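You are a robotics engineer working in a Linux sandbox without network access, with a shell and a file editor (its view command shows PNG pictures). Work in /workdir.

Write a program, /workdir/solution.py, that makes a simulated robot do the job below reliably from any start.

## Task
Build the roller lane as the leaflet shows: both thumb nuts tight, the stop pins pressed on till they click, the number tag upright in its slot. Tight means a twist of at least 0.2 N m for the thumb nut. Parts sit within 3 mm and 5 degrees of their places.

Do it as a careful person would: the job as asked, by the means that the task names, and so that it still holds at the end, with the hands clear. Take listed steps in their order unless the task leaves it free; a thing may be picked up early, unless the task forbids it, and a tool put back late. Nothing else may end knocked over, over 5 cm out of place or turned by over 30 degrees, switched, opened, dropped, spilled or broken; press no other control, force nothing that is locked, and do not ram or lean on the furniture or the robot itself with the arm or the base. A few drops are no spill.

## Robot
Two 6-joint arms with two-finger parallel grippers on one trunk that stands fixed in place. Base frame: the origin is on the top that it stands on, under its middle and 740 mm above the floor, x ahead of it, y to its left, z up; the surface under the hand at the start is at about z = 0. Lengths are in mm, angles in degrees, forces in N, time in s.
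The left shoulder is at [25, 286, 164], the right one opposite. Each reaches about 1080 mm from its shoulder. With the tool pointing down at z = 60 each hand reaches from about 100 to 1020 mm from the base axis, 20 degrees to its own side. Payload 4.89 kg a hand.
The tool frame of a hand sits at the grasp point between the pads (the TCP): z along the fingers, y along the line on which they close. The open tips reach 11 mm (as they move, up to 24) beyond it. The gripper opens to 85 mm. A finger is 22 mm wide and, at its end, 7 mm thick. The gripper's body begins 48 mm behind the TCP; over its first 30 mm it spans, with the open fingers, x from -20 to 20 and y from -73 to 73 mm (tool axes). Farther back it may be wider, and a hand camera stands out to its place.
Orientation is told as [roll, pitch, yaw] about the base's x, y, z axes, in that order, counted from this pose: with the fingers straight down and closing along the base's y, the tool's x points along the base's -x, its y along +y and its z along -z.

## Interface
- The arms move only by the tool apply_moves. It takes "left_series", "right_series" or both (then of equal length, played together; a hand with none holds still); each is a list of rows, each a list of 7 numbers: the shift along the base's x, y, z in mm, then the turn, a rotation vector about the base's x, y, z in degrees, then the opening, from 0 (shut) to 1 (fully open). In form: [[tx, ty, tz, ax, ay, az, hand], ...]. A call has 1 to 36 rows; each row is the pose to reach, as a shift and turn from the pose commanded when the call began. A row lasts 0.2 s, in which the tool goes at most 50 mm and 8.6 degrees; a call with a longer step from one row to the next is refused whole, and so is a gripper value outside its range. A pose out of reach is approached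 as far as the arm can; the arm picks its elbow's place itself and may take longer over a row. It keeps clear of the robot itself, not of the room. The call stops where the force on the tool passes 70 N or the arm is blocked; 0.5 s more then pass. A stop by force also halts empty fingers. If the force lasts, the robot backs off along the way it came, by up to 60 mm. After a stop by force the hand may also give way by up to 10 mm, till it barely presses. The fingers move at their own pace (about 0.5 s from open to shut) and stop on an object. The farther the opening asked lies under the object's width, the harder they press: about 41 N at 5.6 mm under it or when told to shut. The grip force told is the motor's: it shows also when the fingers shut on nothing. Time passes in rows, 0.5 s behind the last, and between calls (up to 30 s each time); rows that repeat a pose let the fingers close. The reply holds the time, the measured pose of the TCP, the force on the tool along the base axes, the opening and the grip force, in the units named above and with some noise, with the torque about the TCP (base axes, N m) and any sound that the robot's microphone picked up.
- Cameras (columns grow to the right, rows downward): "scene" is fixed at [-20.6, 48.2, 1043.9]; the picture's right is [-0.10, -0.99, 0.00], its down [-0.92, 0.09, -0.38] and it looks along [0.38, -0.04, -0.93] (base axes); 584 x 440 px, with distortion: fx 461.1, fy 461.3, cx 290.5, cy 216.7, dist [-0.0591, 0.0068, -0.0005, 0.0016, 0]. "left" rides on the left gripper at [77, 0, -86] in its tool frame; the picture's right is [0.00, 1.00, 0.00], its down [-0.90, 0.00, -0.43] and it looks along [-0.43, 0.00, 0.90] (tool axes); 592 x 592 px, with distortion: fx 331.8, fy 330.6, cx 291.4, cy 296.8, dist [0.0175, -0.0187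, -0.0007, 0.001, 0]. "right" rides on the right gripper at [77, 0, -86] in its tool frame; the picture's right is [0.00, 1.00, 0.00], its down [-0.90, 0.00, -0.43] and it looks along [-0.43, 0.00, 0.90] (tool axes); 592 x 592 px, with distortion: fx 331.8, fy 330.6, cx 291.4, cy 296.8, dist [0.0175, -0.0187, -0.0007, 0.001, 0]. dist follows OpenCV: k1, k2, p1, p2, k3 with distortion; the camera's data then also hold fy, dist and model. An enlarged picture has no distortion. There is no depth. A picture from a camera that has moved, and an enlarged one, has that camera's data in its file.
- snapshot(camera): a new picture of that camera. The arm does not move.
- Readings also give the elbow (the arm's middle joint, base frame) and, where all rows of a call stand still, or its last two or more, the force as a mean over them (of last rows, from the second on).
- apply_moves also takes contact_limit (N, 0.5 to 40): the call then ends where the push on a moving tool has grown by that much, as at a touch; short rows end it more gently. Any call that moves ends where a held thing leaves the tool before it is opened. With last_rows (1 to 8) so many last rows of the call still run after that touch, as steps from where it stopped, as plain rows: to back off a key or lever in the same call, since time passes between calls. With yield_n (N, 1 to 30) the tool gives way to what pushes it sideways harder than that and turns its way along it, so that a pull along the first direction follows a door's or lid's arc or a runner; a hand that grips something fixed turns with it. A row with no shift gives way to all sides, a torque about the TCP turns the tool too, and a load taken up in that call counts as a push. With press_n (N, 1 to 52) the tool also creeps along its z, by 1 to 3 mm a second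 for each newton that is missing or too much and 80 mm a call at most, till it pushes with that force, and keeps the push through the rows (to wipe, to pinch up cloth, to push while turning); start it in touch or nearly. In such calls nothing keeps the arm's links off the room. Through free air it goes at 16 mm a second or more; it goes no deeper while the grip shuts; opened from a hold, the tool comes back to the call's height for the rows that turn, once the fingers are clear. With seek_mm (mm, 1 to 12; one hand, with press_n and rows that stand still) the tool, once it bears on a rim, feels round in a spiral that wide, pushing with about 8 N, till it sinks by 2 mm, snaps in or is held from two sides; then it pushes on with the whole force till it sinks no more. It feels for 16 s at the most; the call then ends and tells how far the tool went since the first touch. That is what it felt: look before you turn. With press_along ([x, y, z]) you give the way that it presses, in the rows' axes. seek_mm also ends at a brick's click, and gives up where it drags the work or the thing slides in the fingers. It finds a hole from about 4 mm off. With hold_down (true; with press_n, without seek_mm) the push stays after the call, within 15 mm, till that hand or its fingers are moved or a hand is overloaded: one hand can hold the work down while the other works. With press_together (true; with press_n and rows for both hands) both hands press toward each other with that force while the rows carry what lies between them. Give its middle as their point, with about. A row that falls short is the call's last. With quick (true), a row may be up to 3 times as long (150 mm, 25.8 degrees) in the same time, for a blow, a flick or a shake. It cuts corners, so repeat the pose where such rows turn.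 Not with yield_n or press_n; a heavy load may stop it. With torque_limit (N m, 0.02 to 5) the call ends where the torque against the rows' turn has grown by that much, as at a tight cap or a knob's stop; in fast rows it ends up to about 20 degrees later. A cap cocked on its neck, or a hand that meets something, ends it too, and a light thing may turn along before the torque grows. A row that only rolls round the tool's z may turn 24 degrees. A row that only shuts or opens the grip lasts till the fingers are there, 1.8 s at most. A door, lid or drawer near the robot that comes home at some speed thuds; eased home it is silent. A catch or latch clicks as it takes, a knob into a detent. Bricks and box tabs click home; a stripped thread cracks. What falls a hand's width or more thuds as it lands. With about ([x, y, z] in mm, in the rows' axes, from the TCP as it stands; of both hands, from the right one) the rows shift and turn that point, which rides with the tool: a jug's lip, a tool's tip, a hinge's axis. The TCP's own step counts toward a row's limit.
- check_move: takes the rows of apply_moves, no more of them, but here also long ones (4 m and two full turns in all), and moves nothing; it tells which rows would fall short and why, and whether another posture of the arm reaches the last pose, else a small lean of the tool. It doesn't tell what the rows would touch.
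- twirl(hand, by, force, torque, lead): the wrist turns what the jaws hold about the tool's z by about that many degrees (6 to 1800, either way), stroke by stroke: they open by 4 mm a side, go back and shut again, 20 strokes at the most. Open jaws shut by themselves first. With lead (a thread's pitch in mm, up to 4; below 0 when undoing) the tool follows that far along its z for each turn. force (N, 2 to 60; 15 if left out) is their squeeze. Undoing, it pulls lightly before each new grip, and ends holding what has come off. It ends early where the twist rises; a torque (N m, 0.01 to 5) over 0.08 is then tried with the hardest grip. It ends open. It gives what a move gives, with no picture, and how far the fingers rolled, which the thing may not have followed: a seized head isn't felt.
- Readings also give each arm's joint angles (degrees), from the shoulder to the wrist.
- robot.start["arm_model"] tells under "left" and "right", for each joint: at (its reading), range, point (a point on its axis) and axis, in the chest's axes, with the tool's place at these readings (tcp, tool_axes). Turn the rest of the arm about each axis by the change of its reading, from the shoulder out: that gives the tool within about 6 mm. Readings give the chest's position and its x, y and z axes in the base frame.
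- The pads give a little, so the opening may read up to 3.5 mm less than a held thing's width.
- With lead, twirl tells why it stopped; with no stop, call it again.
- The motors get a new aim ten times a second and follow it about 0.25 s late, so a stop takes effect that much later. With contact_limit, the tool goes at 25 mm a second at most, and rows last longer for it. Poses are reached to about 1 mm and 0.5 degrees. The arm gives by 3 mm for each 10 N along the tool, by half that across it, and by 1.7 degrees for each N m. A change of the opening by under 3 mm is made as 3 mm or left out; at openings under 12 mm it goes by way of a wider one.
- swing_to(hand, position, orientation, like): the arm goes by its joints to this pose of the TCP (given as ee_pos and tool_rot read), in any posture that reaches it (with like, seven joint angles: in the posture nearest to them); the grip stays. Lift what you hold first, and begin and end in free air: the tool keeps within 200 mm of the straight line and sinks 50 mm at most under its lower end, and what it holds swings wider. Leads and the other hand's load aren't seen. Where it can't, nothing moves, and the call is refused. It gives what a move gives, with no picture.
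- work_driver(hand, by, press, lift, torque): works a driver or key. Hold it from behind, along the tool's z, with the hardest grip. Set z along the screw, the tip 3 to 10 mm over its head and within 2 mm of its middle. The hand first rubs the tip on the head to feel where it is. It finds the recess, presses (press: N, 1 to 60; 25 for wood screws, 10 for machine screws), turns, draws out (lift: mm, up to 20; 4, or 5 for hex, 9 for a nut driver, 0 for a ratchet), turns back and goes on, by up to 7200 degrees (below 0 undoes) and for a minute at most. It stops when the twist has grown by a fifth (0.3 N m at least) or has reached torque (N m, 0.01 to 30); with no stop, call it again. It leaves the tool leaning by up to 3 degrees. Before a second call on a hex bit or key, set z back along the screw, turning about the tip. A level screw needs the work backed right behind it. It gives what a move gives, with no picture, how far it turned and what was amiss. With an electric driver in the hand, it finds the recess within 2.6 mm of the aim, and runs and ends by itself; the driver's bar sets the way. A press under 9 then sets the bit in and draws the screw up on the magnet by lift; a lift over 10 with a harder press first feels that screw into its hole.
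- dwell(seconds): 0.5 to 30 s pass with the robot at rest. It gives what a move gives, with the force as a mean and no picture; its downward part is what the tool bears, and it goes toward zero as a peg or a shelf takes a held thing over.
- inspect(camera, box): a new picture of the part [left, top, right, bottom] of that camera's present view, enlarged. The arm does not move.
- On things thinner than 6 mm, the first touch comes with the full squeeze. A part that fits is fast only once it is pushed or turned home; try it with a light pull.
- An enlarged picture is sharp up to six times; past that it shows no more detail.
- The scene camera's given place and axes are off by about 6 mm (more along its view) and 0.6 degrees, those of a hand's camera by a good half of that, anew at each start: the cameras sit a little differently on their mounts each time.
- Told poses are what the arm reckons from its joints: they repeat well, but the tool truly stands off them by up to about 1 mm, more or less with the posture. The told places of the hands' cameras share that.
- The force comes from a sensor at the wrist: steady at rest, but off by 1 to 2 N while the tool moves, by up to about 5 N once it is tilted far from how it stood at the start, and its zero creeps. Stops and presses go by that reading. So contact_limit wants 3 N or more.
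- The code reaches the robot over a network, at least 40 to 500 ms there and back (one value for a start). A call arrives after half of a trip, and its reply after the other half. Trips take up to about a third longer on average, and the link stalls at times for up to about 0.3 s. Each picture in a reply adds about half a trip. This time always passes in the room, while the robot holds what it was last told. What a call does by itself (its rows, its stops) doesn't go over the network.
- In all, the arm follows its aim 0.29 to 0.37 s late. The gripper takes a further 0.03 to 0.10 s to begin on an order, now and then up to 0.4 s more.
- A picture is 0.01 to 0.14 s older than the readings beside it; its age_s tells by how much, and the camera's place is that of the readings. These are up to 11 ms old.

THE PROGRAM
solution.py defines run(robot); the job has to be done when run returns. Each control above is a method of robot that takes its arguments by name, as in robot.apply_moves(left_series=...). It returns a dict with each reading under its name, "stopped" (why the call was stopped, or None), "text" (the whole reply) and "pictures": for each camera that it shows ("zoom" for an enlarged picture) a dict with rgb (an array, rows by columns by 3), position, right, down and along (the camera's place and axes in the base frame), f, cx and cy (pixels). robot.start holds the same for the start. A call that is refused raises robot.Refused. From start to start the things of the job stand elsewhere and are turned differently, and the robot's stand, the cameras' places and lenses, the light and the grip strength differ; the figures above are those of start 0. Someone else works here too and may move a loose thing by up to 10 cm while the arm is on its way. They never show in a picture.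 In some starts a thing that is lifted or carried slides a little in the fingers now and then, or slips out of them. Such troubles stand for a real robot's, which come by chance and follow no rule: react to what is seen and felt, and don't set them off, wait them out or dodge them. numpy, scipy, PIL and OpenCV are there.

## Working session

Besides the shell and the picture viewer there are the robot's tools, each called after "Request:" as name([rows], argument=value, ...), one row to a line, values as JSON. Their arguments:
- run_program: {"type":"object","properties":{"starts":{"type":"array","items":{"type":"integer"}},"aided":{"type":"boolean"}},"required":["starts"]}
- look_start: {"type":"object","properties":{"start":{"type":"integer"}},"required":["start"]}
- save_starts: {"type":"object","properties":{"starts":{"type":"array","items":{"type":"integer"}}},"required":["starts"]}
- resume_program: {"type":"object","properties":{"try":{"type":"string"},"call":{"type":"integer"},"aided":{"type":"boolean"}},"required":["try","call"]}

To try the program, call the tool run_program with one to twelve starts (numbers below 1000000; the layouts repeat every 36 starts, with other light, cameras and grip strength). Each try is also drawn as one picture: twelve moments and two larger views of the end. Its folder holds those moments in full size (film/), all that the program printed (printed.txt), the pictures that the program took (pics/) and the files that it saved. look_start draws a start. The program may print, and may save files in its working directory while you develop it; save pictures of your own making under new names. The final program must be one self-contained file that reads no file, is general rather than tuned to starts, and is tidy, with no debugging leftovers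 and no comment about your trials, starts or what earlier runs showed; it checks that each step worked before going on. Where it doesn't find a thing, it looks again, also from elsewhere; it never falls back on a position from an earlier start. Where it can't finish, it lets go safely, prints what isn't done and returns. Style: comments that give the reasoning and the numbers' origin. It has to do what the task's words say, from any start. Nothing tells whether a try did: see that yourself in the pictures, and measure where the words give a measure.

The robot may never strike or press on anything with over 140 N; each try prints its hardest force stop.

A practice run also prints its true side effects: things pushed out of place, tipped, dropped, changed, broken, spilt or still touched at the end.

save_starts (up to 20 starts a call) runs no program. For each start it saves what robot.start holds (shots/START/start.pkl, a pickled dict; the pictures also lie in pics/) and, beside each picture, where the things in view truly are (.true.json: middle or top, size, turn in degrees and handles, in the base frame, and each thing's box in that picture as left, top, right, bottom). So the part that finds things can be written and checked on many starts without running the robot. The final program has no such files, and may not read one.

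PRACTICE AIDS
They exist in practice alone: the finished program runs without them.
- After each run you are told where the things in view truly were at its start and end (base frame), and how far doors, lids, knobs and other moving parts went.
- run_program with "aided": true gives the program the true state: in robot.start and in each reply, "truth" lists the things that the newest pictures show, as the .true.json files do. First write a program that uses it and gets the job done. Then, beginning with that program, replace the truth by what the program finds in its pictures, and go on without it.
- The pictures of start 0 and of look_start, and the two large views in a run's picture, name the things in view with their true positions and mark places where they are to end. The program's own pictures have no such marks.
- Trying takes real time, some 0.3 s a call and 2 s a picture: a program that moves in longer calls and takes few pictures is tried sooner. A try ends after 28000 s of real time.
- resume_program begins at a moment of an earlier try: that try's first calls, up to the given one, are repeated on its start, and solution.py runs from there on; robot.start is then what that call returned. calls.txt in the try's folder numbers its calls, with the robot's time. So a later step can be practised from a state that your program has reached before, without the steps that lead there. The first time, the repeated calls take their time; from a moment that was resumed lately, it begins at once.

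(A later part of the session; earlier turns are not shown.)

```bash
cd /workdir && sed -n 860,1300p solution.py
```

```text
        axes = Rotation.from_euler("xyz", value("tool_rot"), degrees=True).as_matrix() @ DOWN
        self.at = pose(value("ee_pos") - self.table * EZ, axes)
        self.q = np.delete(value("joint angles"), 2)  # the third reading is no joint
        self.force, self.torque = value("wrist_force"), value("ft_torque")
        self.opening = float(value("opening"))
        self.stopped = reply.get("stopped") or ""
        self.heard += str(reply.get("heard") or "")

    @property
    def load(self):
        """Balls in tool axes along the held thing."""
        if not self.thing:
            return NO_LOAD
        low, high = self.thing.shape.low, self.thing.shape.high
        radius = min((high - low)[::2]) / 2
        ys = np.linspace(low[1] + radius, high[1] - radius, int((high[1] - low[1]) / 20) + 1)
        return np.c_[apply(self.held, [(0, y, low[2] + radius) for y in ys]), np.full(len(ys), radius)]

    def calibrate(self, mount_error, table):
        self.mount_error, self.table, self.calibrated = mount_error, table, True
        self.at, self.aim = raised(self.at, -table), raised(self.aim, -table)

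    def links(self, q):
        """For rows of joint angles: the tool poses, and the links as rods from the base outward."""
        q1, q2, q3, q4, q5, q6 = np.radians(np.atleast_2d(q)).T[..., None]
        out = np.cos(self.side * q1) * EX + np.sin(self.side * q1) * EY
        aside = self.side * np.cross(EZ, out)

        def leaning(angle):
            return np.sin(angle) * out + np.cos(angle) * EZ

        shoulder = self.shoulder + 0 * out
        elbow = shoulder + UPPER * leaning(q2)
        wrist = elbow + FORE * leaning(q2 + q3)
        ahead = leaning(q2 + q3 - q4 + np.pi / 2)
        flange = wrist + ASIDE * aside + AHEAD * ahead
        z = leaning(q2 + q3 - q4 + np.pi) * np.sin(q5) + aside * np.cos(q5)
        x = -ahead * np.cos(q6) - self.side * np.cross(z, ahead) * np.sin(q6)
        tools = np.tile(np.eye(4), (len(z), 1, 1))
        tools[:, :3] = np.stack([x, np.cross(z, x), z, flange + HAND * z], -1)
        rods = [(self.base + 0 * out, shoulder + 20 * EZ, 60),
                (shoulder + 38 * aside, shoulder + 158 * aside, 60),
                (shoulder + 138 * aside, elbow + 138 * aside, 50),
                (elbow + 27 * aside, elbow + 147 * aside, 55),
                (elbow + 7 * aside, wrist + 7 * aside, 38),
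                (wrist - 13 * aside, wrist + 127 * aside, 40),
                (flange - 110 * ahead, flange + 10 * ahead, 40)]
        return tools, rods

    def joints(self, tools):
        """Joint angles (elbow up) for tool poses; rows of NaN where the arm can't take them."""
        tools = np.reshape(tools, (-1, 4, 4))
        x, z = tools[:, :3, 0], tools[:, :3, 2]
        d = tools[:, :3, 3] - HAND * z - self.shoulder
        with np.errstate(invalid="ignore"):
            bearing = np.arctan2(d[:, 1], d[:, 0]) - self.side * np.arcsin(ASIDE / norm(d[:, :2]))
            out = np.cos(bearing)[:, None] * EX + np.sin(bearing)[:, None] * EY
            lean = np.arctan2(-(z * out).sum(1), -z[:, 2])
            ahead = np.cos(lean)[:, None] * out - np.sin(lean)[:, None] * EZ
            far, high = ((d - AHEAD * ahead) * out).sum(1), (d - AHEAD * ahead)[:, 2]
            q3 = np.arccos((far ** 2 + high ** 2 - UPPER ** 2 - FORE ** 2) / (2 * UPPER * FORE))
            q2 = np.arctan2(far, high) - np.arctan2(FORE * np.sin(q3), UPPER + FORE * np.cos(q3))
            q5 = np.arccos(self.side * (z * np.cross(EZ, out)).sum(1))
            q6 = np.arctan2(-self.side * (z * np.cross(ahead, x)).sum(1), -(ahead * x).sum(1))
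            q = np.degrees(np.c_[self.side * bearing, q2, q3, q2 + q3 - lean, q5, q6])
            q[:, 0] = wrap(q[:, 0])
            q[~((q > JOINT_LOW) & (q < JOINT_HIGH)).all(1)] = np.nan
        return q

    def send(self, poses, opening=None, **limits):
        """One call through these poses. True if the tool got to the last one unhindered."""
        if opening is not None:
            self.asked = float(np.clip(opening, 0, WIDEST))
        rows = [[*map(float, T[:3, 3] - self.aim[:3, 3]), *map(float, rotvec(T[:3, :3] @ self.aim[:3, :3].T)),
                 self.asked / WIDEST] for T in poses]
        self.read(self.robot.apply_moves(**{self.name + "_series": rows}, **limits))
        mm, degrees = gap(self.at, poses[-1])
        arrived = not self.stopped and mm < 4 and degrees < 2
        # After a stop or a row that fell short, the robot counts on from where the tool is.
        self.aim = poses[-1] if arrived else self.at
        if "left the tool" in self.stopped:
            raise Trouble("it slipped out of the fingers")
        return arrived

    def follow(self, poses, opening=None, **limits):
        # 20 rows turn by less than half a turn, so that a rotation vector still tells the way.
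        return all(self.send(poses[k:k + 20], opening, **limits) for k in range(0, len(poses), 20))

    def go(self, T, opening=None, step=40.0, **limits):
        return self.follow(straight(self.aim, T, step) + [T], opening, **limits)

    def swing(self, postures):
        """Through these joint postures, as rows that are each as long as a row may be."""
        fine = self.links(sweep([self.q] + list(postures), 0.5))[0]
        rows = [self.aim]
        for T, following in zip(fine, fine[1:]):
            mm, degrees = gap(rows[-1], following)
            if mm > 42 or degrees > 7.5:
                rows.append(T)
        return self.follow(rows[1:] + [fine[-1]] * 2)

    def set_opening(self, opening):
        self.send([self.aim], opening)
        self.send([self.aim] * 2)


def sweep(postures, step):
    """Joint angles on the way through these postures, at most step degrees apart."""
    legs = [np.linspace(a, b, int(np.abs(b - a).max() / step) + 2) for a, b in zip(postures, postures[1:])]
    return np.vstack(legs)


def tool_axes(yaw, pitch=0.0):
    return rot((0, 0, yaw)) @ rot((0, pitch, 0)) @ DOWN


# ----------------------------------------------------------------------------------------------
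# The room: what the arms keep clear of, and routes between postures.
# ----------------------------------------------------------------------------------------------

CELL = 5.0
GRID_X, GRID_Y = np.arange(-200, 900, CELL), np.arange(-1000, 900, CELL)
GRID = np.stack(np.meshgrid(GRID_X, GRID_Y, [0.0], indexing="ij"), -1)[:, :, 0]
LEVELS = np.r_[30:130:10, 150, 175, 200, 240, 280]  # a leaflet is 265 high


def cells(points):
    """The indices of the grid's cells under these points."""
    return tuple(np.clip(np.round((points[..., k] - line[0]) / CELL).astype(int), 0, len(line) - 1)
                 for k, line in enumerate((GRID_X, GRID_Y)))


class Room:
    def __init__(self, arms):
        self.arms = arms
        self.things = []  # the kit's things that have been found
        self.wall = 630.0  # until it is seen: no nearer than the leaflet's stand
        self.table = np.zeros(GRID.shape[:2], bool)  # the cells that lie on it
        self.set_heights(np.full(GRID.shape[:2], LEVELS[-1]))

    def set_heights(self, heights):
        """Keep, for each level, how far each cell is from foreign things that reach that level."""
        self.heights = heights
        lower = np.r_[0, LEVELS[:-1]]
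        apart = [cv2.distanceTransform((heights <= h).astype(np.uint8), cv2.DIST_L2, 5) for h in lower]
        self.clutter = np.clip(np.stack(apart, -1) - 0.5, 0, 200) * CELL

    def map_out(self, views):
        """Whatever is neither bare mat nor part of the kit is in the way."""
        def disc(mm):
            return cv2.getStructuringElement(cv2.MORPH_ELLIPSE, (round(mm / CELL),) * 2)

        def opened(mask, kernel):
            return cv2.morphologyEx(mask.astype(np.uint8), cv2.MORPH_OPEN, kernel) > 0

        mat = opened(np.max([view.lookup(("mat",), GRID)[0] for view in views], 0) > 0.6, disc(15))
        self.wall = GRID_X[mat.sum(1) > 10].max()  # the table's far edge
        table = np.zeros(mat.shape, np.uint8)
        cv2.fillConvexPoly(table, cv2.convexHull(cv2.findNonZero(mat.astype(np.uint8))), 1)
        self.table = table > 0
        # Just beyond the table's near and right edges there is air.
        air = (table == 0) & (cv2.dilate(table, disc(405)) > 0) & (GRID[..., :2] < 0).any(-1)
        free = mat | air | (norm(GRID) < 75)
        for arm in self.arms:
            free |= norm(GRID - arm.base) < BASE_RADIUS
        for thing in self.things:  # with the strip that it hides or shades
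            free |= thing.covers(GRID, 6 + 0.5 * thing.shape.high[2])
        # Slim things lie low. Broad ones, and what no view shows, may be as high as a leaflet.
        taken = cv2.medianBlur((~free).astype(np.uint8), 3)
        heights = np.where(opened(taken, disc(55)), LEVELS[-1], 30 * cv2.dilate(taken, disc(15)))
        # Only leaflets reach back that far from a straight front, and they lean back by 25 degrees.
        depth = np.zeros(mat.shape)
        for i in range(1, len(depth)):
            depth[i] = (depth[i - 1] + CELL) * taken[i]
        leaflets = opened(taken, np.ones((round(175 / CELL), 1), np.uint8)) & (GRID[..., 0] > self.wall - 340)
        self.set_heights(np.where(leaflets, np.minimum(heights, depth / np.tan(np.radians(25))), heights))
        for arm in self.arms:
            self.choose_parking(arm)

    def choose_parking(self, arm):
        """Turn the idle arm back only as far as its shoulder, 100 mm over the table, sweeps freely."""
        for bearing in np.arange(arm.parked[0], FARTHEST_BACK - 1, -5):
            q = np.r_[bearing, FOLDED, 0]
            a, b, radius = arm.links(q)[1][1]
            if self.from_clutter(np.linspace(a[0], b[0], 3)[1:]).min() < radius + 20:
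                break
            arm.parked = q

    def from_clutter(self, points):
        """Distance of points from foreign things, and from the wall less 25 mm for its unsure place."""
        over = np.maximum(points[:, 2:] - LEVELS, 0).astype(np.float32)
        return np.minimum(np.sqrt((self.clutter[cells(points)] ** 2 + over ** 2).min(1)), self.wall - 25 - points[:, 0])

    def bare(self, without):
        """For each cell, how far the bare table reaches around it."""
        free = self.table & (self.heights == 0) & (norm(GRID) > 75)
        for arm in self.arms:
            free &= norm(GRID - arm.base) > BASE_RADIUS
        for thing in self.things:
            if thing is not without:
                free &= ~thing.covers(GRID)
        return cv2.distanceTransform(free.astype(np.uint8), cv2.DIST_L2, 5) * CELL

    def from_things(self, points, without=()):
        """Distance of points from the table, the post's bracket, the arms' bases and the kit."""
        best = points[:, 2].copy()
        low = np.flatnonzero(best < 200)
        without = [*without, *(arm.thing for arm in self.arms)]
        fixed = [(BRACKET, np.eye(4))] + [(OVERHANG, pose(arm.base)) for arm in self.arms]
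        for shape, T in fixed + [(t.shape, t.at) for t in self.things if t not in without]:
            local = apply(inv(T), points[low])
            near = ((local > shape.low - 65) & (local < shape.high + 65)).all(1)
            if near.any():
                best[low[near]] = np.minimum(best[low[near]], shape.distance(local[near]))
        return best

    def clearance(self, arm, q, opening, load=NO_LOAD, without=(), other_parked=True):
        """For each posture, the mm to spare toward the robot itself, the kit, and foreign things.

        The robot ends its rows up to 30 mm short of the arm's own links (42 for the wrist), 25 mm
        short of the other arm and 15 mm short of the post, so these margins are taken off."""
        tools, rods = arm.links(q)
        balls = np.vstack([hand_balls(opening), load])
        hand = np.einsum("nij,kj->nki", tools[:, :3, :3], balls[:, :3]) + tools[:, None, :3, 3]

        def beads(some):
            return (np.concatenate([np.linspace(a, b, 6, axis=1) for a, b, _ in some], 1),
                    np.repeat([r for _, _, r in some], 6))

        def spare(points, sizes, others, margin):
            return np.min([(rod_distance(points, np.reshape(a, (-1, 1, 3)), np.reshape(b, (-1, 1, 3)))
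                            - sizes).min(1) - r for a, b, r in others], 0) - margin

        other = next(a for a in self.arms if a is not arm)
        far_tool, far_rods = other.links(other.parked if other_parked else other.q)
        far_rods.append((apply(far_tool[0], (0, 0, -200)), apply(far_tool[0], (0, 0, -50)), 100))
        links, wrists, held = beads(rods[2:]), beads(rods[5:]), (hand, balls[:, 3])
        body = np.min([spare(*held, rods[:3], 30), spare(*wrists, rods[:3], 42), spare(*held, rods[4:5], 15),
                       spare(*held, POST, 15), spare(*links, POST, 25),
                       spare(*held, far_rods, 25), spare(*links, far_rods, 30)], 0)
        points, sizes = np.concatenate([hand, wrists[0]], 1), np.r_[balls[:, 3], wrists[1]]
        distances = self.from_things(points.reshape(-1, 3), without), self.from_clutter(points.reshape(-1, 3))
        return np.stack([body] + [(d.reshape(len(tools), -1) - sizes).min(1) for d in distances], -1)

    def route(self, arm, goal):
        """Postures that lead to the goal posture through free air, or None."""
        def spare(q):
            return self.clearance(arm, q, arm.asked, arm.load, other_parked=False)

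        ends = np.array([arm.q, goal])
        at_ends = spare(ends)

        def free(way):
            for step in (12, 2):
                q = sweep([arm.q, *way], step)
                # These margins cover the corners that the arm cuts. Ends that are nearer to something
                # have to be left at once: by 1 mm more for each degree on the way.
                apart = np.abs(q[:, None] - ends).max(-1)[..., None]
                if (spare(q) < np.minimum((8, 25, 25), (at_ends - 3 + apart * (0.3, 1, 1)).min(1))).any():
                    return False
            return True

        def ways():
            yield [goal]
            tools = arm.links(ends)[0]
            for height in (40, 100, 180, 260, 340):
                top = min(tools[:, 2, 3]) + height
                lifted = arm.joints([raised(T, max(top - T[2, 3], 0)) for T in tools])
                lifted = [q for q in lifted if not np.isnan(q).any()]
                yield [*lifted, goal]
                # Turning the hand before, or after, the way across keeps a long load off the post.
                yield from ([*lifted[:1], np.r_[np.mean(ends[:, :5], 0), q[5]], *lifted[1:], goal] for q in ends)
            folded = [np.r_[q[0], FOLDED, q[5]] for q in ends]
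            yield from ([folded[0], goal], [folded[1], goal], [*folded, goal])
            random = np.random.default_rng(0)
            for _ in range(300):
                via = np.linspace(*ends, 4)[1:3] + random.normal(0, (20, 15, 20, 20, 15, 30)) - (0, 10, 10, 20, 0, 0)
                yield [*np.clip(via, JOINT_LOW, JOINT_HIGH), goal]

        return next((way for way in ways() if free(way)), None)


# ----------------------------------------------------------------------------------------------
# Choosing an arm and a grip.
# ----------------------------------------------------------------------------------------------

TILTS = (0, 10, -10, 20, -20, 30, -30, 40, -40)  # about the closing line, to reach beside the robot's own links
CRUISE = 80.0  # a carried thing's underside passes 14 mm over the studs, the highest part of the kit
# Least clearance toward the robot, the kit and foreign things. The first and last may be below
# zero, since the robot's margins are mostly smaller than allowed for and the map errs to safety.
LEAST = np.array([-15, 0, -10])
HALF_FINGER = 11.0
CLOSE = 2.0  # mm; a finger can come down this close beside a measured thing


class Grip:
    """A way to hold a kind of thing, or to touch it with shut fingers; `tool` is the tool's pose
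    in the thing's own axes."""

    def __init__(self, kind, tips, axes, cost=0.0, shut=False):
        self.kind, self.cost = kind, cost
        self.width = 0 if shut else kind.shape.extent(axes[:, 1])
        self.opening = 0 if shut else self.width + kind.slack
        self.tool = pose(tips - tip_depth(self.width) * axes[:, 2], axes)


def upright_grips(kind):
    """Grips, the best first, by which an upright thing can be fitted."""
    found = []
    for tilt, (spin, slide, rise) in itertools.product(TILTS, [(0, 0, 0), *kind.others]):
        height = max(kind.tips + rise, kind.floor + HALF_FINGER * abs(np.sin(np.radians(tilt))))
        cost = abs(tilt) / 10 + abs(slide) / 30 + rise / 4 + spin / 45
        found.append(Grip(kind, (0, slide, height), tool_axes(90 + spin, tilt), cost))
    return sorted(found, key=lambda grip: grip.cost)


def other_grips(kind, before, after):
    """Grips, the best first, that take a thing from one way of resting to another.

    A fallen thing is turned about the closing line, by a hand that leans half that far at either
    end. If it is only to be moved, as when it has rolled up to something, either end will do too."""
    ups, found = (before[2, :3], after[2, :3]), []
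    across = EX if abs(ups[0][2]) > 0.9 else unit(np.cross(ups[0], EZ))
    ways = [(across, 0)]
    if before is after:
        ways = itertools.product((across, np.cross(ups[0], across)), (0, 0.18, -0.18, 0.35, -0.35))
    for (closing, off_middle), lean, side in itertools.product(ways, (0, 8, -8, 20, -20, 35, -35), SIDES):
        along, lengthwise = rot(lean * closing) @ -unit(sum(ups)), np.cross(ups[0], closing)
        axes = np.c_[np.cross(side * closing, along), side * closing, along]
        tips = kind.shape.middle + 7 * along + off_middle * kind.shape.extent(lengthwise) * lengthwise
        for up in ups:
            floor = kind.floor if up[2] > 0.99 else kind.shape.lowest(up)
            tips = tips + up * max(floor + HALF_FINGER * abs(axes[:, 0] @ up) - tips @ up, 0)
        if kind.shape.extent(closing) + kind.slack < WIDEST and max(along @ up for up in ups) < -0.3:
            found.append(Grip(kind, tips, axes, abs(lean) / 10 + 4 * abs(off_middle)))
    return sorted(found, key=lambda grip: grip.cost)


def lift_for(kind, at):
    return max(CRUISE - at[2, 3] - kind.shape.lowest(at[2, :3]), 25)


@dataclass
class Plan:
    cost: float
    arm: Arm
    thing: Thing
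    grip: Grip
    start: np.ndarray  # the thing's pose where it lies, turned as the grip needs it
    end: np.ndarray  # and where it is to go
    stroke: float = 0.0  # how far the hand can turn a nut from there, in degrees
    final: bool = True  # else it only goes to another spot on the table


class Planner:
    def __init__(self, room):
        self.room = room
        self.barred = []  # (arm, tool pose) that didn't work out

    def costs(self, arm, thing, places, grip, taking=False):
        """What it costs to come down on the thing at each of these poses; infinite if the hand can't.
        To take a thing, the fingers needn't open as far as to let it go."""
        opening = min(grip.opening, grip.width + 2 * CLOSE) if taking else grip.opening
        wanted = (20, 6 + (grip.opening - opening) / 2, 8)
        heights = np.linspace(0, lift_for(thing.kind, places[0]), 4)
        q = arm.joints([raised(P @ grip.tool, h) for P in places for h in heights]).reshape(len(places), -1, 6)
        cost = np.full(len(places), np.inf)
        reached = np.ptp(q, axis=1).max(1) < 60
        for by, T in self.barred:
            if by is arm:
                reached &= [np.hypot(*gap(P @ grip.tool, T)) > 5 for P in places]
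        if reached.any():
            spare = self.room.clearance(arm, q[reached].reshape(-1, 6), opening, without=[thing])
            spare = spare.reshape(-1, len(heights), 3).min(1)
            cramped = np.maximum(wanted - spare, 0) @ (1 / 8, 1 / 2, 1 / 4) + abs(q[reached, 0, 5]) / 400
            cost[reached] = np.where((spare > LEAST).all(1), cramped, np.inf)
        return cost

    def best_turn(self, arm, thing, at, grip, taking=False):
        """Of the poses that are the same to the thing, the cheapest for this grip: (cost, pose)."""
        places = [at @ turn(z=angle) for angle in (thing.kind.turns if abs(at[2, 2]) > 0.9 else [0])]
        cost = self.costs(arm, thing, places, grip, taking)
        return cost.min(), places[cost.argmin()]

    def leeway(self, thing, grip):
        """How the fingers best come down on a measured thing: (mm to spare, tool pose, opening).
        Where there is little room, one of them or both keep close to it."""
        slack, found = grip.opening - grip.width, []
        close = min(CLOSE, slack / 2)
        for left, right in ((slack / 2, slack / 2), (close, slack - close), (slack - close, close), (close, close)):
            T, opening = thing.at @ grip.tool @ shift(y=(right - left) / 2), grip.width + left + right
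            balls = hand_balls(opening)
            points = apply(T, balls[:, :3])
            apart = np.minimum(self.room.from_things(points, [thing]), self.room.from_clutter(points) - LEAST[2])
            found.append((min((apart - balls[:, 3]).min(), CLOSE) - 0.5 * bool(found), T, opening))
        return max(found, key=lambda way: way[0])

    def best_stroke(self, arm, nut, at, grip):
        """Where the hand turns a nut clockwise most freely: (cost, first pose, degrees)."""
        step, longest = 7.5, 18
        places = [at @ turn(z=-step * k) for k in range(round(360 / step) + longest)]
        cost = self.costs(arm, nut, places, grip)
        wrist = arm.joints([P @ grip.tool for P in places])[:, 5]
        cost[1:][abs(np.diff(wrist)) > 180] = np.inf  # the wrist can't pass its end
        best, k, n = min((cost[k:k + n + 1].max() + 3 * (longest / n - 1), k, n)
                         for n in range(4, longest + 1) for k in range(len(places) - longest))
        return best, places[k], n * step

    def direct(self, thing, at, target, arms):
        """The cheapest way to take the thing from `at` to the target in one grip, or None.

        arms: {arm: what using it costs}."""
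        kind, best = thing.kind, None
        upright, rest = kind.rests[0], kind.rest_of(at)
        if rest is not upright and kind is not TAG:  # only a tag can't be stood on the table first
            return None
        grips = upright_grips(kind) if rest is upright else other_grips(kind, rest, upright)
        for grip in grips[:1 if kind is NUT else None]:
            for arm, extra in arms.items():
                if best and best.cost <= grip.cost + extra:
                    continue
                first, start = self.best_turn(arm, thing, at, grip, taking=True)
                if first < np.inf:
                    second, *end = (self.best_stroke if kind is NUT else self.best_turn)(arm, thing, target, grip)
                    cost = first + second + grip.cost + extra
                    if cost < (best.cost if best else np.inf):
                        best = Plan(cost, arm, thing, grip, start, *end)
        return best

    def spots(self, arm, thing, grip, rest):
        """(cost, pose) on the bare table at which this arm can lay the thing down, the best first."""
        bare, shape = self.room.bare(thing), thing.shape
        outline = np.array([(x, y, z) for x in (shape.low[0], shape.high[0]) for z in (shape.low[2], shape.high[2])
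                            for y in np.linspace(shape.low[1], shape.high[1], 9)])
        middles = GRID[::8, ::8][(bare[::8, ::8] > 25) & (GRID[::8, ::8, 0] > 100)]
        # Room around it counts most, then nearness to the line on which both arms work best.
        extras = abs(middles[:, 0] - 400) / 150 + abs(middles[:, 1]) / 300 + norm(middles - thing.middle) / 400
        found = []
        for middle, extra in zip(middles, extras):
            places = [flat(*middle, yaw) @ rest for yaw in range(0, 360, 30)]
            free = np.array([bare[cells(apply(P, outline))].min() for P in places])
```

```bash
cd /workdir && sed -n 1300,1730p solution.py
```

```text
            free = np.array([bare[cells(apply(P, outline))].min() for P in places])
            cramped = np.where(free > 15, np.maximum(70 - free, 0) / 15, np.inf)
            found.append((extra + cramped.min(), places, extra + cramped))
        best = []
        for _, places, cost in sorted(found, key=lambda spot: spot[0])[:60]:
            cost = cost + self.costs(arm, thing, places, grip)
            if cost.min() < np.inf:
                best.append((cost.min(), places[cost.argmin()]))
        return sorted(best, key=lambda spot: spot[0])

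    def takes(self, thing, at, arms, turning):
        """(cost, arm, grip, start, next rest) for all ways to take the thing up and, if wanted,
        turn it toward upright by a quarter turn at most."""
        kind = thing.kind
        before = after = kind.rest_of(at)
        if turning:
            after = kind.rests[0] if before[2, 2] > -0.5 else kind.rest_of(turn(*ON_SIDE))
        elif kind is TAG and before is not kind.rests[0]:  # it can't lean on the bare table
            after = kind.rest_of(turn(*ON_FLANK))
        grips = other_grips(kind, before, after) + (upright_grips(kind) if before is kind.rests[0] else [])
        found = []
        for grip, (arm, extra) in itertools.product(grips, arms.items()):
            cost, start = self.best_turn(arm, thing, at, grip, taking=True)
            if cost < np.inf:
                found.append((cost + grip.cost + extra, arm, grip, start, after))
        return sorted(found, key=lambda way: way[0])

    def by_table(self, thing, target, arms):
        """A move to a spot on the table from which the thing can go on, or None."""
        def onward(at):
            if thing.kind is TAG or at[2, 2] > 0.9:
                plan = self.direct(thing, at, target, arms)
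                return plan.cost if plan else np.inf
            return min((way[0] for way in self.takes(thing, at, arms, True)), default=np.inf)

        ways = [(way[0] + 4 * (not turning), *way[1:]) for turning in (False, True)[:1 if thing.kind is TAG else 2]
                for way in self.takes(thing, thing.at, arms, turning)[:3]]
        for cost, arm, grip, start, rest in sorted(ways, key=lambda way: way[0]):
            ends = [(here + onward(end), end) for here, end in self.spots(arm, thing, grip, rest)[:8]]
            total, end = min(ends, key=lambda spot: spot[0], default=(np.inf, None))
            if total < np.inf:
                return Plan(cost, arm, thing, grip, start, end, final=False)
        return None

    def drag(self, thing, arms):
        """For a long thing that lies too near to something for any grip: a move in which the shut
        fingertips press on its top and draw it aside, or None. `end` tells how far they go.
        No grip can turn one that lies on its flank. It tips over, though, if they press only on its
        front 2.5 mm; from 4 mm on it would slide, with the table's friction of about 0.3."""
        shape, rest, plans = thing.shape, thing.kind.rest_of(thing.at), []
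        tipping = rest is not thing.kind.rests[0]
        if not thing.examined or shape.extent(EY) < WIDEST or not tipping and self.takes(thing, thing.at, arms, False):
            return None
        up = rest[2, :3]
        top = shape.middle + up * (shape.extent(up) / 2 - 1)
        leads = [2.5 - shape.middle[2] - HALF_FINGER] if tipping else (8, 5, 2, -1, -3.5, -8)
        for side, hand, lead, arm in itertools.product(SIDES, SIDES, leads, arms):
            out = side * np.cross(EY, up)
            grip = Grip(thing.kind, top - lead * out, np.c_[hand * out, hand * np.cross(out, up), -up], shut=True)
            # A roller goes half as far as the fingertips, and so falls back along them. They begin as
            # far behind its top as there is room, and end before it gets to their edge.
            stroke = 2 * (lead + HALF_FINGER - 2) if shape is ROLLER.shape else 20
            passed = apply(thing.at, np.vstack([shape.core + mm * out for mm in (10, 18, 26)]))
            room = np.minimum(self.room.from_things(passed, [thing]), self.room.from_clutter(passed))
            if stroke > 8 and room.min() > 2.5:
                end = thing.at @ pose(stroke * out)
                cost = self.costs(arm, thing, [thing.at, end], grip).max() + arms[arm] - stroke / 8
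                plans.append(Plan(cost, arm, thing, grip, thing.at, end, final=False))
        return min((plan for plan in plans if plan.cost < np.inf), key=lambda plan: plan.cost, default=None)

    def plan(self, things, target, arms):
        """The next move that brings one of these things to the target or nearer to it, or None."""
        for way in (lambda t: self.direct(t, t.at, target, arms), lambda t: self.by_table(t, target, arms),
                    lambda t: self.drag(t, arms)):
            plans = [plan for plan in map(way, things) if plan]
            if plans:
                return min(plans, key=lambda plan: plan.cost)
        return None


# ----------------------------------------------------------------------------------------------
# Finding and measuring things with the hands' cameras.
# ----------------------------------------------------------------------------------------------

# Overviews from 500 mm up, as the camera's x and y and the tool's yaw and pitch. Each shows the
# half of the table below it that the gripper doesn't hide; the second set fills in from other sides.
OVERVIEWS = [{"left": [(330, -100, -90, 25), (330, 200, -90, 25), (410, 330, 0, 22), (380, 250, 90, 25)],
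              "right": [(340, -400, -90, 25), (340, -330, 90, 25), (330, 30, 90, 25)]},
             {"left": [(450, 100, 0, 22), (300, 100, 180, 22), (330, 380, -90, 25)],
              "right": [(340, -560, -90, 25), (410, -330, 0, 22), (450, -100, 0, 22), (300, -330, 180, 22)]}]

MID_TABLE = np.array([300.0, -200.0])  # the middle of the part of the table that the arms reach
EDGES_FIT = 0.35  # of a part that is there, half or more of the edges fit; of an empty place, a quarter


def patches(views, kind, near, radius, taken, count):
    """(score, pose) for the places on the table whose colour and size best fit this kind of thing."""
    found = spot(views, kind.colour, kind.size, kind.level, near, radius, taken)
    return [(score, flat(x, y, 0, yaw)) for score, x, y, yaw in itertools.islice(found, count)]


def find_trough(views, trough, near, radius, taken):
    """(merit, pose) of the frame or the tray in overviews. A leaflet has the same size and many
    edges too, but only in the real thing do they fit sharply. Each view is fitted by itself, since
    the cameras may not be calibrated yet."""
    kind, shape, found = trough.kind, trough.shape, [(0, None)]
    ways = [turn(z=angle) @ pose(-shape.middle * EX) for angle in ((0, 180) if kind is LANE else (0,))]
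    for (score, patch), way in itertools.product(patches(views, kind, near, radius, taken, 3), ways):
        T, _ = search(views, shape, patch @ way, (12, 12, 0, 0, 0, 3), (3, 3, 1, 1, 1, 1))
        fits = []
        for view in views:
            if len(view.visible_edges(shape, T)[0]) > len(shape.points) / 6:
                guess, _ = search([view], shape, T, (8, 8, 12, 0, 0, 1), (2, 2, 4, 1, 1, 1))
                fits.append(fit([view], shape, guess, (3, 3, 5, 0.5, 0.5, 1), (3, 2, 1.5))[1])
        T, _ = fit(views, shape, T, (5, 5, 0, 0, 0, 2), (4, 3, 2))
        found.append(((score + np.mean(sorted(fits)[-2:] or 0)) / 2, T))
    return max(found, key=lambda trough: trough[0])


def level_at(thing, T):
    """Axes at the middle of a thing at pose T: upright, and along its own x or y, whichever lies flatter."""
    return flat(*apply(T, thing.shape.middle), yaw_of(T if abs(T[2, 0]) < 0.7 else T @ turn(z=90)))


class Eyes:
    def __init__(self, robot):
        self.robot = robot
        self.arms = [Arm(robot, "left"), Arm(robot, "right")]
        self.room = Room(self.arms)
        self.things = self.room.things
        self.frame = None
        self.arm = self.arms[1]  # the one at work; the other is parked

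    def travel(self, arm, goal):
        """Through free air to a tool pose or a posture."""
        q = goal if goal.ndim == 1 else arm.joints(goal)[0]
        way = None if np.isnan(q).any() else self.room.route(arm, q)
        if way is None:
            raise Trouble(f"no free way for the {arm.name} arm")
        if not arm.swing(way):
            raise Trouble(f"the {arm.name} arm didn't arrive ({arm.stopped or 'a row fell short'})")

    def park(self, arm):
        if np.abs(arm.q - arm.parked)[:5].max() > 3:
            self.travel(arm, np.r_[arm.parked[:5], arm.q[5]])

    def switch_to(self, arm):
        self.park(next(a for a in self.arms if a is not arm))
        self.arm = arm

    def look(self, arm):
        if arm.thing:
            arm.thing.at = arm.at @ arm.held
        picture = self.robot.snapshot(camera=arm.name)["pictures"][arm.name]
        blockers = [(hand_shape(arm.opening), arm.at)] + [(OVERHANG, pose(a.base)) for a in self.arms]
        blockers += [rod_shape(*rod) for rod in POST + [rod for a in self.arms for rod in a.links(a.q)[1]]]
        return View(picture, arm.mount_error, arm.table, blockers, arm.mat, self.things)

    def overviews(self, places):
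        views = []
        for arm in self.arms:
            self.switch_to(arm)
            own = []
            for x, y, yaw, pitch in places[arm.name]:
                axes = tool_axes(yaw, pitch)
                try:
                    self.travel(arm, pose((x, y, 500) - axes @ arm.camera[:3, 3], axes))
                except Trouble:
                    continue
                own.append(self.look(arm))
            if own and arm.mat is None:
                arm.mat = mat_colour(own)
            for view in own:
                view.mat = arm.mat
            views += own
        return views

    def survey(self):
        for arm in self.arms:
            arm.go(raised(arm.at, max(440 - arm.at[2, 3], 0)), opening=0)
        views = []
        # A part in the open scores 0.5 to 0.9. With all views taken, less will do.
        for places, least in zip(OVERVIEWS, (0.45, 0.2)):
            views += self.overviews(places)
            missing = self.find_kit(views, least)
            if not missing:
                self.room.map_out(views)
                return
        raise Trouble("not found: " + ", ".join(missing))

    def find_kit(self, views, least):
        """Find all things of the kit in overviews; returns the names of those that aren't there."""
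        self.things.clear()
        for trough in (Thing(LANE), Thing(ROLLER_TRAY)):
            merit, trough.at = find_trough(views, trough, MID_TABLE, 700, self.things)
            if merit < least + 0.2:
                return [trough.kind.name]
            self.things.append(trough)
        self.frame, tray = self.things
        missing = []
        for kind, count in ((HOLDER, 1), (READER, 1), (RAIL, 2), (BAR, 1), (NUT, 2), (PIN, 2)):
            best = patches(views, kind, self.frame.middle, 650, self.things, count)
            found = [T for score, T in best if score > least]
            self.things += [Thing(kind, T) for T in found]
            missing += [kind.name] * (count - len(found))
        if not missing:
            self.fill(next(t for t in self.things if t.kind is HOLDER), [(TAG, *seats_in(HOLDER, TAG))])
            slots = seats_in(ROLLER_TRAY, ROLLER)
            darkest = np.argmax([share(views, "black", BRAKE.shape, tray.at @ slot) for slot in slots])
            self.fill(tray, [(BRAKE if k == darkest else ROLLER, slot) for k, slot in enumerate(slots)])
        return missing

    def fill(self, carrier, contents):
        for kind, place in contents:
            self.things.append(Thing(kind, carrier.at @ place))
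            self.things[-1].carrier = carrier

    def shift_with_contents(self, carrier, T):
        for thing in self.things:
            if thing.carrier is carrier:
                thing.at = T @ inv(carrier.at) @ thing.at
        carrier.at = T

    def around(self, arm, target, distance, count):
        """Postures, turned far from each other, that show the target well clear of the fingers."""
        sight = arm.camera[:3, :3] @ unit(np.array([0, -0.3, 1]))  # a third of the way up from the middle
        axes = np.array([tool_axes(yaw, pitch) for pitch in (-10, 10, 30) for yaw in range(0, 360, 15)])
        postures = arm.joints([pose(target - Q @ (arm.camera[:3, 3] + distance * sight), Q) for Q in axes])
        free = np.flatnonzero(~np.isnan(postures).any(1))
        if len(free):
            free = free[(self.room.clearance(arm, postures[free], arm.asked, arm.load) > (12, 30, 30)).all(1)]
        postures, axes = postures[free], axes[free].reshape(-1, 9)
        chosen = [np.argmin(norm(postures - arm.q))] if len(free) else []
        while len(chosen) < min(count, len(free)):
            chosen.append(np.argmax(np.min([norm(axes - axes[k]) for k in chosen], 0)))
        return sorted(postures[chosen], key=lambda q: q[5])

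    def look_around(self, target, distance, count):
        """Pictures of the target from different sides, from farther off where the room is tight."""
        for farther in (0, 60, 120):
            postures = self.around(self.arm, target, distance + farther, count)
            if len(postures) == count:
                break
        views = []
        for q in postures:
            try:
                self.travel(self.arm, q)
            except Trouble:
                continue
            views.append(self.look(self.arm))
        return views

    def calibrate(self):
        """The camera sits some mm off its told place. That shifts the frame differently in pictures
        from different sides, so five of them give both the camera's true place and the frame's."""
        shape, views, matches = self.frame.shape, [], []
        for view in self.look_around(apply(self.frame.at, (-30, 0, 30)), 270, 5):
            view = view.among_things(but=self.frame)
            T, _ = search([view], shape, self.frame.at, (15, 15, 20, 0, 0, 2), (3, 3, 4, 1, 1, 1))
            T, quality = fit([view], shape, T, (4, 4, 6, 0.5, 0.5, 1), (3, 2, 1.2, 0.8))
            if quality > EDGES_FIT:
                views.append(view)
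                matches.append(view.match(shape, T, 1.0))
        if len(views) < 3:
            self.frame.lost = True
            raise Trouble("the frame isn't where it was")

        def misses(values):
            for view in views:
                view.at = view.told @ nudge(values[:6])
            return np.concatenate([v.misses(m, self.frame.at @ nudge(values[6:])) for v, m in zip(views, matches)])

        values = np.zeros(12)
        for reach in (30, 10, 3, 2, 1.5, 1):
            weights = np.concatenate([m[3] for m in matches])
            values = settle(misses, weights, values, (4, 4, 8, 0.5, 0.5, 0.5, 8, 8, 1, 0.15, 0.15, 2), reach / 3)
            misses(values)
            if reach < 10:
                matches = [view.match(shape, self.frame.at @ nudge(values[6:]), reach / 2) for view in views]
        T = self.frame.at @ nudge(values[6:])
        self.arm.calibrate(nudge(values[:6]), T[2, 3])
        self.shift_with_contents(self.frame, flat(*T[:2, 3], 0, yaw_of(T)))

    def measure(self, view, thing, T, span, spin):
        """The pose of a thing that rests near T, by its edges, and the share of them that fit."""
        spin = 0 if thing.kind.round and abs(T[2, 2]) > 0.9 else spin
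        views = [view.among_things(but=thing)]
        guesses = [T]
        # The second search is for a long thing whose end was hidden before.
        for spans in ((span, span, 0, 0, 0, spin), (0, round(thing.shape.high[1] / 2), 0, 0, 0, 0)):
            guesses.append(search(views, thing.shape, guesses[-1], spans, np.ones(6), level_at(thing, guesses[-1]))[0])
        fits = [fit(views, thing.shape, G, (2, 2, 0.5, 0, 0, spin / 2), about=level_at(thing, G)) for G in guesses]
        # Parallel edges can fit about as well some mm aside, so a farther search has to do clearly better.
        return fits[np.argmax([quality - 0.03 * k for k, (_, quality) in enumerate(fits)])]

    def recognise(self, view, thing, T, span, spin):
        """Take the thing to rest near T if both its edges and its colour are there."""
        T, quality = self.measure(view, thing, T, span, spin)
        if quality < EDGES_FIT or not coloured([view.among_things(but=thing)], thing.kind, T):
            return False
        self.shift_with_contents(thing, T)
        return True

    def locate(self, view, thing):
        """Measure a thing where it should be, after what it sits in."""
        if thing.carrier:
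            self.locate(view, thing.carrier)
        if self.recognise(view, thing, thing.at, *((5, 2) if thing.carrier or thing.examined else (12, 12))):
            return
        if not thing.examined:  # several pictures are surer than one
            thing.lost = True
            raise Trouble(f"the {thing.kind.name} isn't where it was")

    def locate_frame(self, view):
        T, quality = self.measure(view, self.frame, flat(*self.frame.at[:2, 3], 0, yaw_of(self.frame.at)), 4, 1)
        if quality < EDGES_FIT:
            self.frame.lost = True
            raise Trouble("the frame isn't where it was")
        self.shift_with_contents(self.frame, T)

    def in_hand(self, view, thing):
        """Measure the held thing. It mostly sits as it lay, give or take some mm along its length;
        only a clearly better fit shows that it has slid down or swivelled between the pads."""
        arm, shape = self.arm, thing.shape
        pads = arm.at @ shift(z=tip_depth(arm.opening) - 7)
        lengthwise = pose(pads[:3, 3], np.c_[unit(np.cross(pads[:3, 1], EZ)), pads[:3, 1], EZ])
        lengthwise[:3, 2] = np.cross(lengthwise[:3, 0], lengthwise[:3, 1])
        best = (arm.at @ arm.held, -1.0)
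        for spans, step, spread in (((6, 2, 0, 0, 0, 0), 0.5, (1, 1, 0.3, 0.1, 0.3, 0.3)),
                                    ((8, 0, 8, 0, 14, 0), 1, (1.5, 1, 1.5, 0.1, 2, 0.3)),
                                    ((shape.high[1] + HALF_FINGER, 0, 0, 0, 0, 0), 1, (1, 1, 1, 0.1, 1, 0.3))):
            T, _ = search([view], shape, best[0], spans, np.full(6, step), lengthwise)
            found = fit([view], shape, T, spread, about=lengthwise)
            if found[1] > best[1] + 0.1:
                best = found
        if best[1] < EDGES_FIT:
            raise Trouble("it doesn't show in the fingers as it should")
        thing.at = best[0]
        arm.held = inv(arm.at) @ thing.at


# ----------------------------------------------------------------------------------------------
# Finding a thing again that has fallen or been moved, however it lies now.
# ----------------------------------------------------------------------------------------------

NEARBY = 130  # mm; someone may move a thing by 100
STEP = 3.0  # mm between the places that are tried
SLOPES = np.linspace(-0.3, 0.3, 21)  # along a thing that has one end up on something
# A pose's merit is the share of the edges that fit, and up to 0.3 more if the colour ends at the
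# outline or the pose is one of the thing's seats. Other things' edges and colours can give 0.65.
SURE, LIKELY = 0.68, 0.5
LEGIBLE = 0.55  # the tag's number correlates by 0.8 with its strokes, other patterns by 0.3


def relief(things, points):
    """The height of the table, or of what stands on it, at these points of the table."""
    top, levels = np.zeros(len(points)), np.arange(1, 80, 2)
    for thing in things:
        near = norm(points[:, :2] - thing.middle[:2]) < norm(thing.shape.high - thing.shape.low) / 2
        columns = apply(inv(thing.at), (points[near, None] + levels[:, None] * EZ).reshape(-1, 3))
        inside = thing.shape.distance(columns).reshape(-1, len(levels)) < 0
        top[near] = np.maximum(top[near], ((levels + 1) * inside).max(1))
    return top


def landings(views, kind, rest, middles, ground, count):
    """Let the thing come down on the ground at all these places, turned every way. Returns the poses
    at which its colour and its edges show best."""
    shape = kind.shape
    centred = pose(-rest[:3, :3] @ shape.middle, rest[:3, :3])
    half = np.array([shape.extent(axis) for axis in rest[:3, :3]]) / 2
    # Its underside, as the lowest point inside it over each of three rows of stations.
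    columns = half * np.stack(np.meshgrid((-0.6, 0, 0.6), np.linspace(-0.95, 0.95, int(half[1] / 4) + 3),
                                          np.linspace(-1, 1, 21), indexing="ij"), -1)
    inside = shape.distance(apply(inv(centred), columns.reshape(-1, 3))).reshape(columns.shape[:3]) < 0.1
    stations, underside = columns[:, :, 0] * (1, 1, 0), np.where(inside, columns[..., 2], np.inf).min(-1)
    core = half * [(x, y, 0.3) for x in (-0.5, 0.5) for y in (-0.6, -0.2, 0.2, 0.6)]
    upright = kind.round and abs(rest[2, 2]) > 0.9
    found = []
    for yaw in [0] if upright else np.arange(0, 360 if kind.round else 180, np.degrees(1.3 * STEP / half.max())):
        Q = rot((0, 0, yaw))
        needed = (ground(middles[:, None, None] + stations @ Q.T) - underside).max(1)
        heights = np.array([(needed - slope * stations[0, :, 1]).max(1) + 3 * abs(slope) for slope in SLOPES])
        slopes = SLOPES[heights.argmin(0)]
        places = middles + heights.min(0)[:, None] * EZ

        def laid(points):
            return places[:, None] + points @ Q.T + (slopes[:, None] * points[:, 1])[..., None] * EZ

        inner, seen = sum(view.lookup((kind.colour,), laid(core)).sum(2) for view in views)
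        colour = inner / np.maximum(seen, 1.5 * len(core))
        keep = np.flatnonzero(colour > 0.35)
        if len(keep) == 0:
            continue
        places, slopes, edges = places[keep], slopes[keep], np.zeros(len(keep))
        for view in views:
            T = pose(np.median(places, 0), Q) @ centred
            points, _, normals = view.own_edges(shape, T)
            every = len(points) // 60 + 1
            pixels = view.project(laid(apply(centred, points[::every])))
            strength = view.edge_strength(pixels, normals[None, ::every], 2)
            edges += (strength / (strength + 2 * EDGE)).mean(1)
        score = edges * np.minimum(colour[keep], 0.8)
        found += [(score[k], pose(places[k], Q @ rot((np.degrees(np.arctan(slopes[k])), 0, 0))) @ centred)
                  for k in np.argsort(-score)[:20]]
    best = []
    for _, T in sorted(found, key=lambda landing: -landing[0]):
        if len(best) < count and not any(same_place(kind, T, other, 7) for other in best):
            best.append(T)
    return best


def same_place(kind, A, B, within):
    """Whether both ends of a thing lie that near at two poses, whichever end is which."""
    ends = kind.shape.middle + np.outer(SIDES, (EZ if kind.round else EY) * (kind.shape.high - kind.shape.middle))
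    a, b = apply(A, ends), apply(B, ends)
    return norm(a - b).max() < within or (not kind.round and norm(a - b[::-1]).max() < within)


def legibility(views, T):
    """How well the best view shows the number on a tag at this pose, as a correlation."""
    ink = np.zeros((18, 31), np.float32)
    cv2.polylines(ink, [np.int32(np.array(stroke) * (1, -1) + (15, 34)) for stroke in NUMBER], False, 1, 2)
    z, y = np.mgrid[36:14:-1, -17:18]  # 2 mm more all round
    best = 0
    for view in views:
        facing = unit(apply(inv(T), view.eye) - TAG.shape.middle)[0]
        face = apply(T, np.stack([2 + 0 * y, y, z], -1) * (np.sign(facing), np.sign(facing), 1))
        if abs(facing) > 0.15 and view.shows(face.reshape(-1, 3)).mean() > 0.8:
            # The slot shades the face from below, so each row counts from its own mean.
            seen, drawn = (image - image.mean(1, keepdims=True) for image in
```

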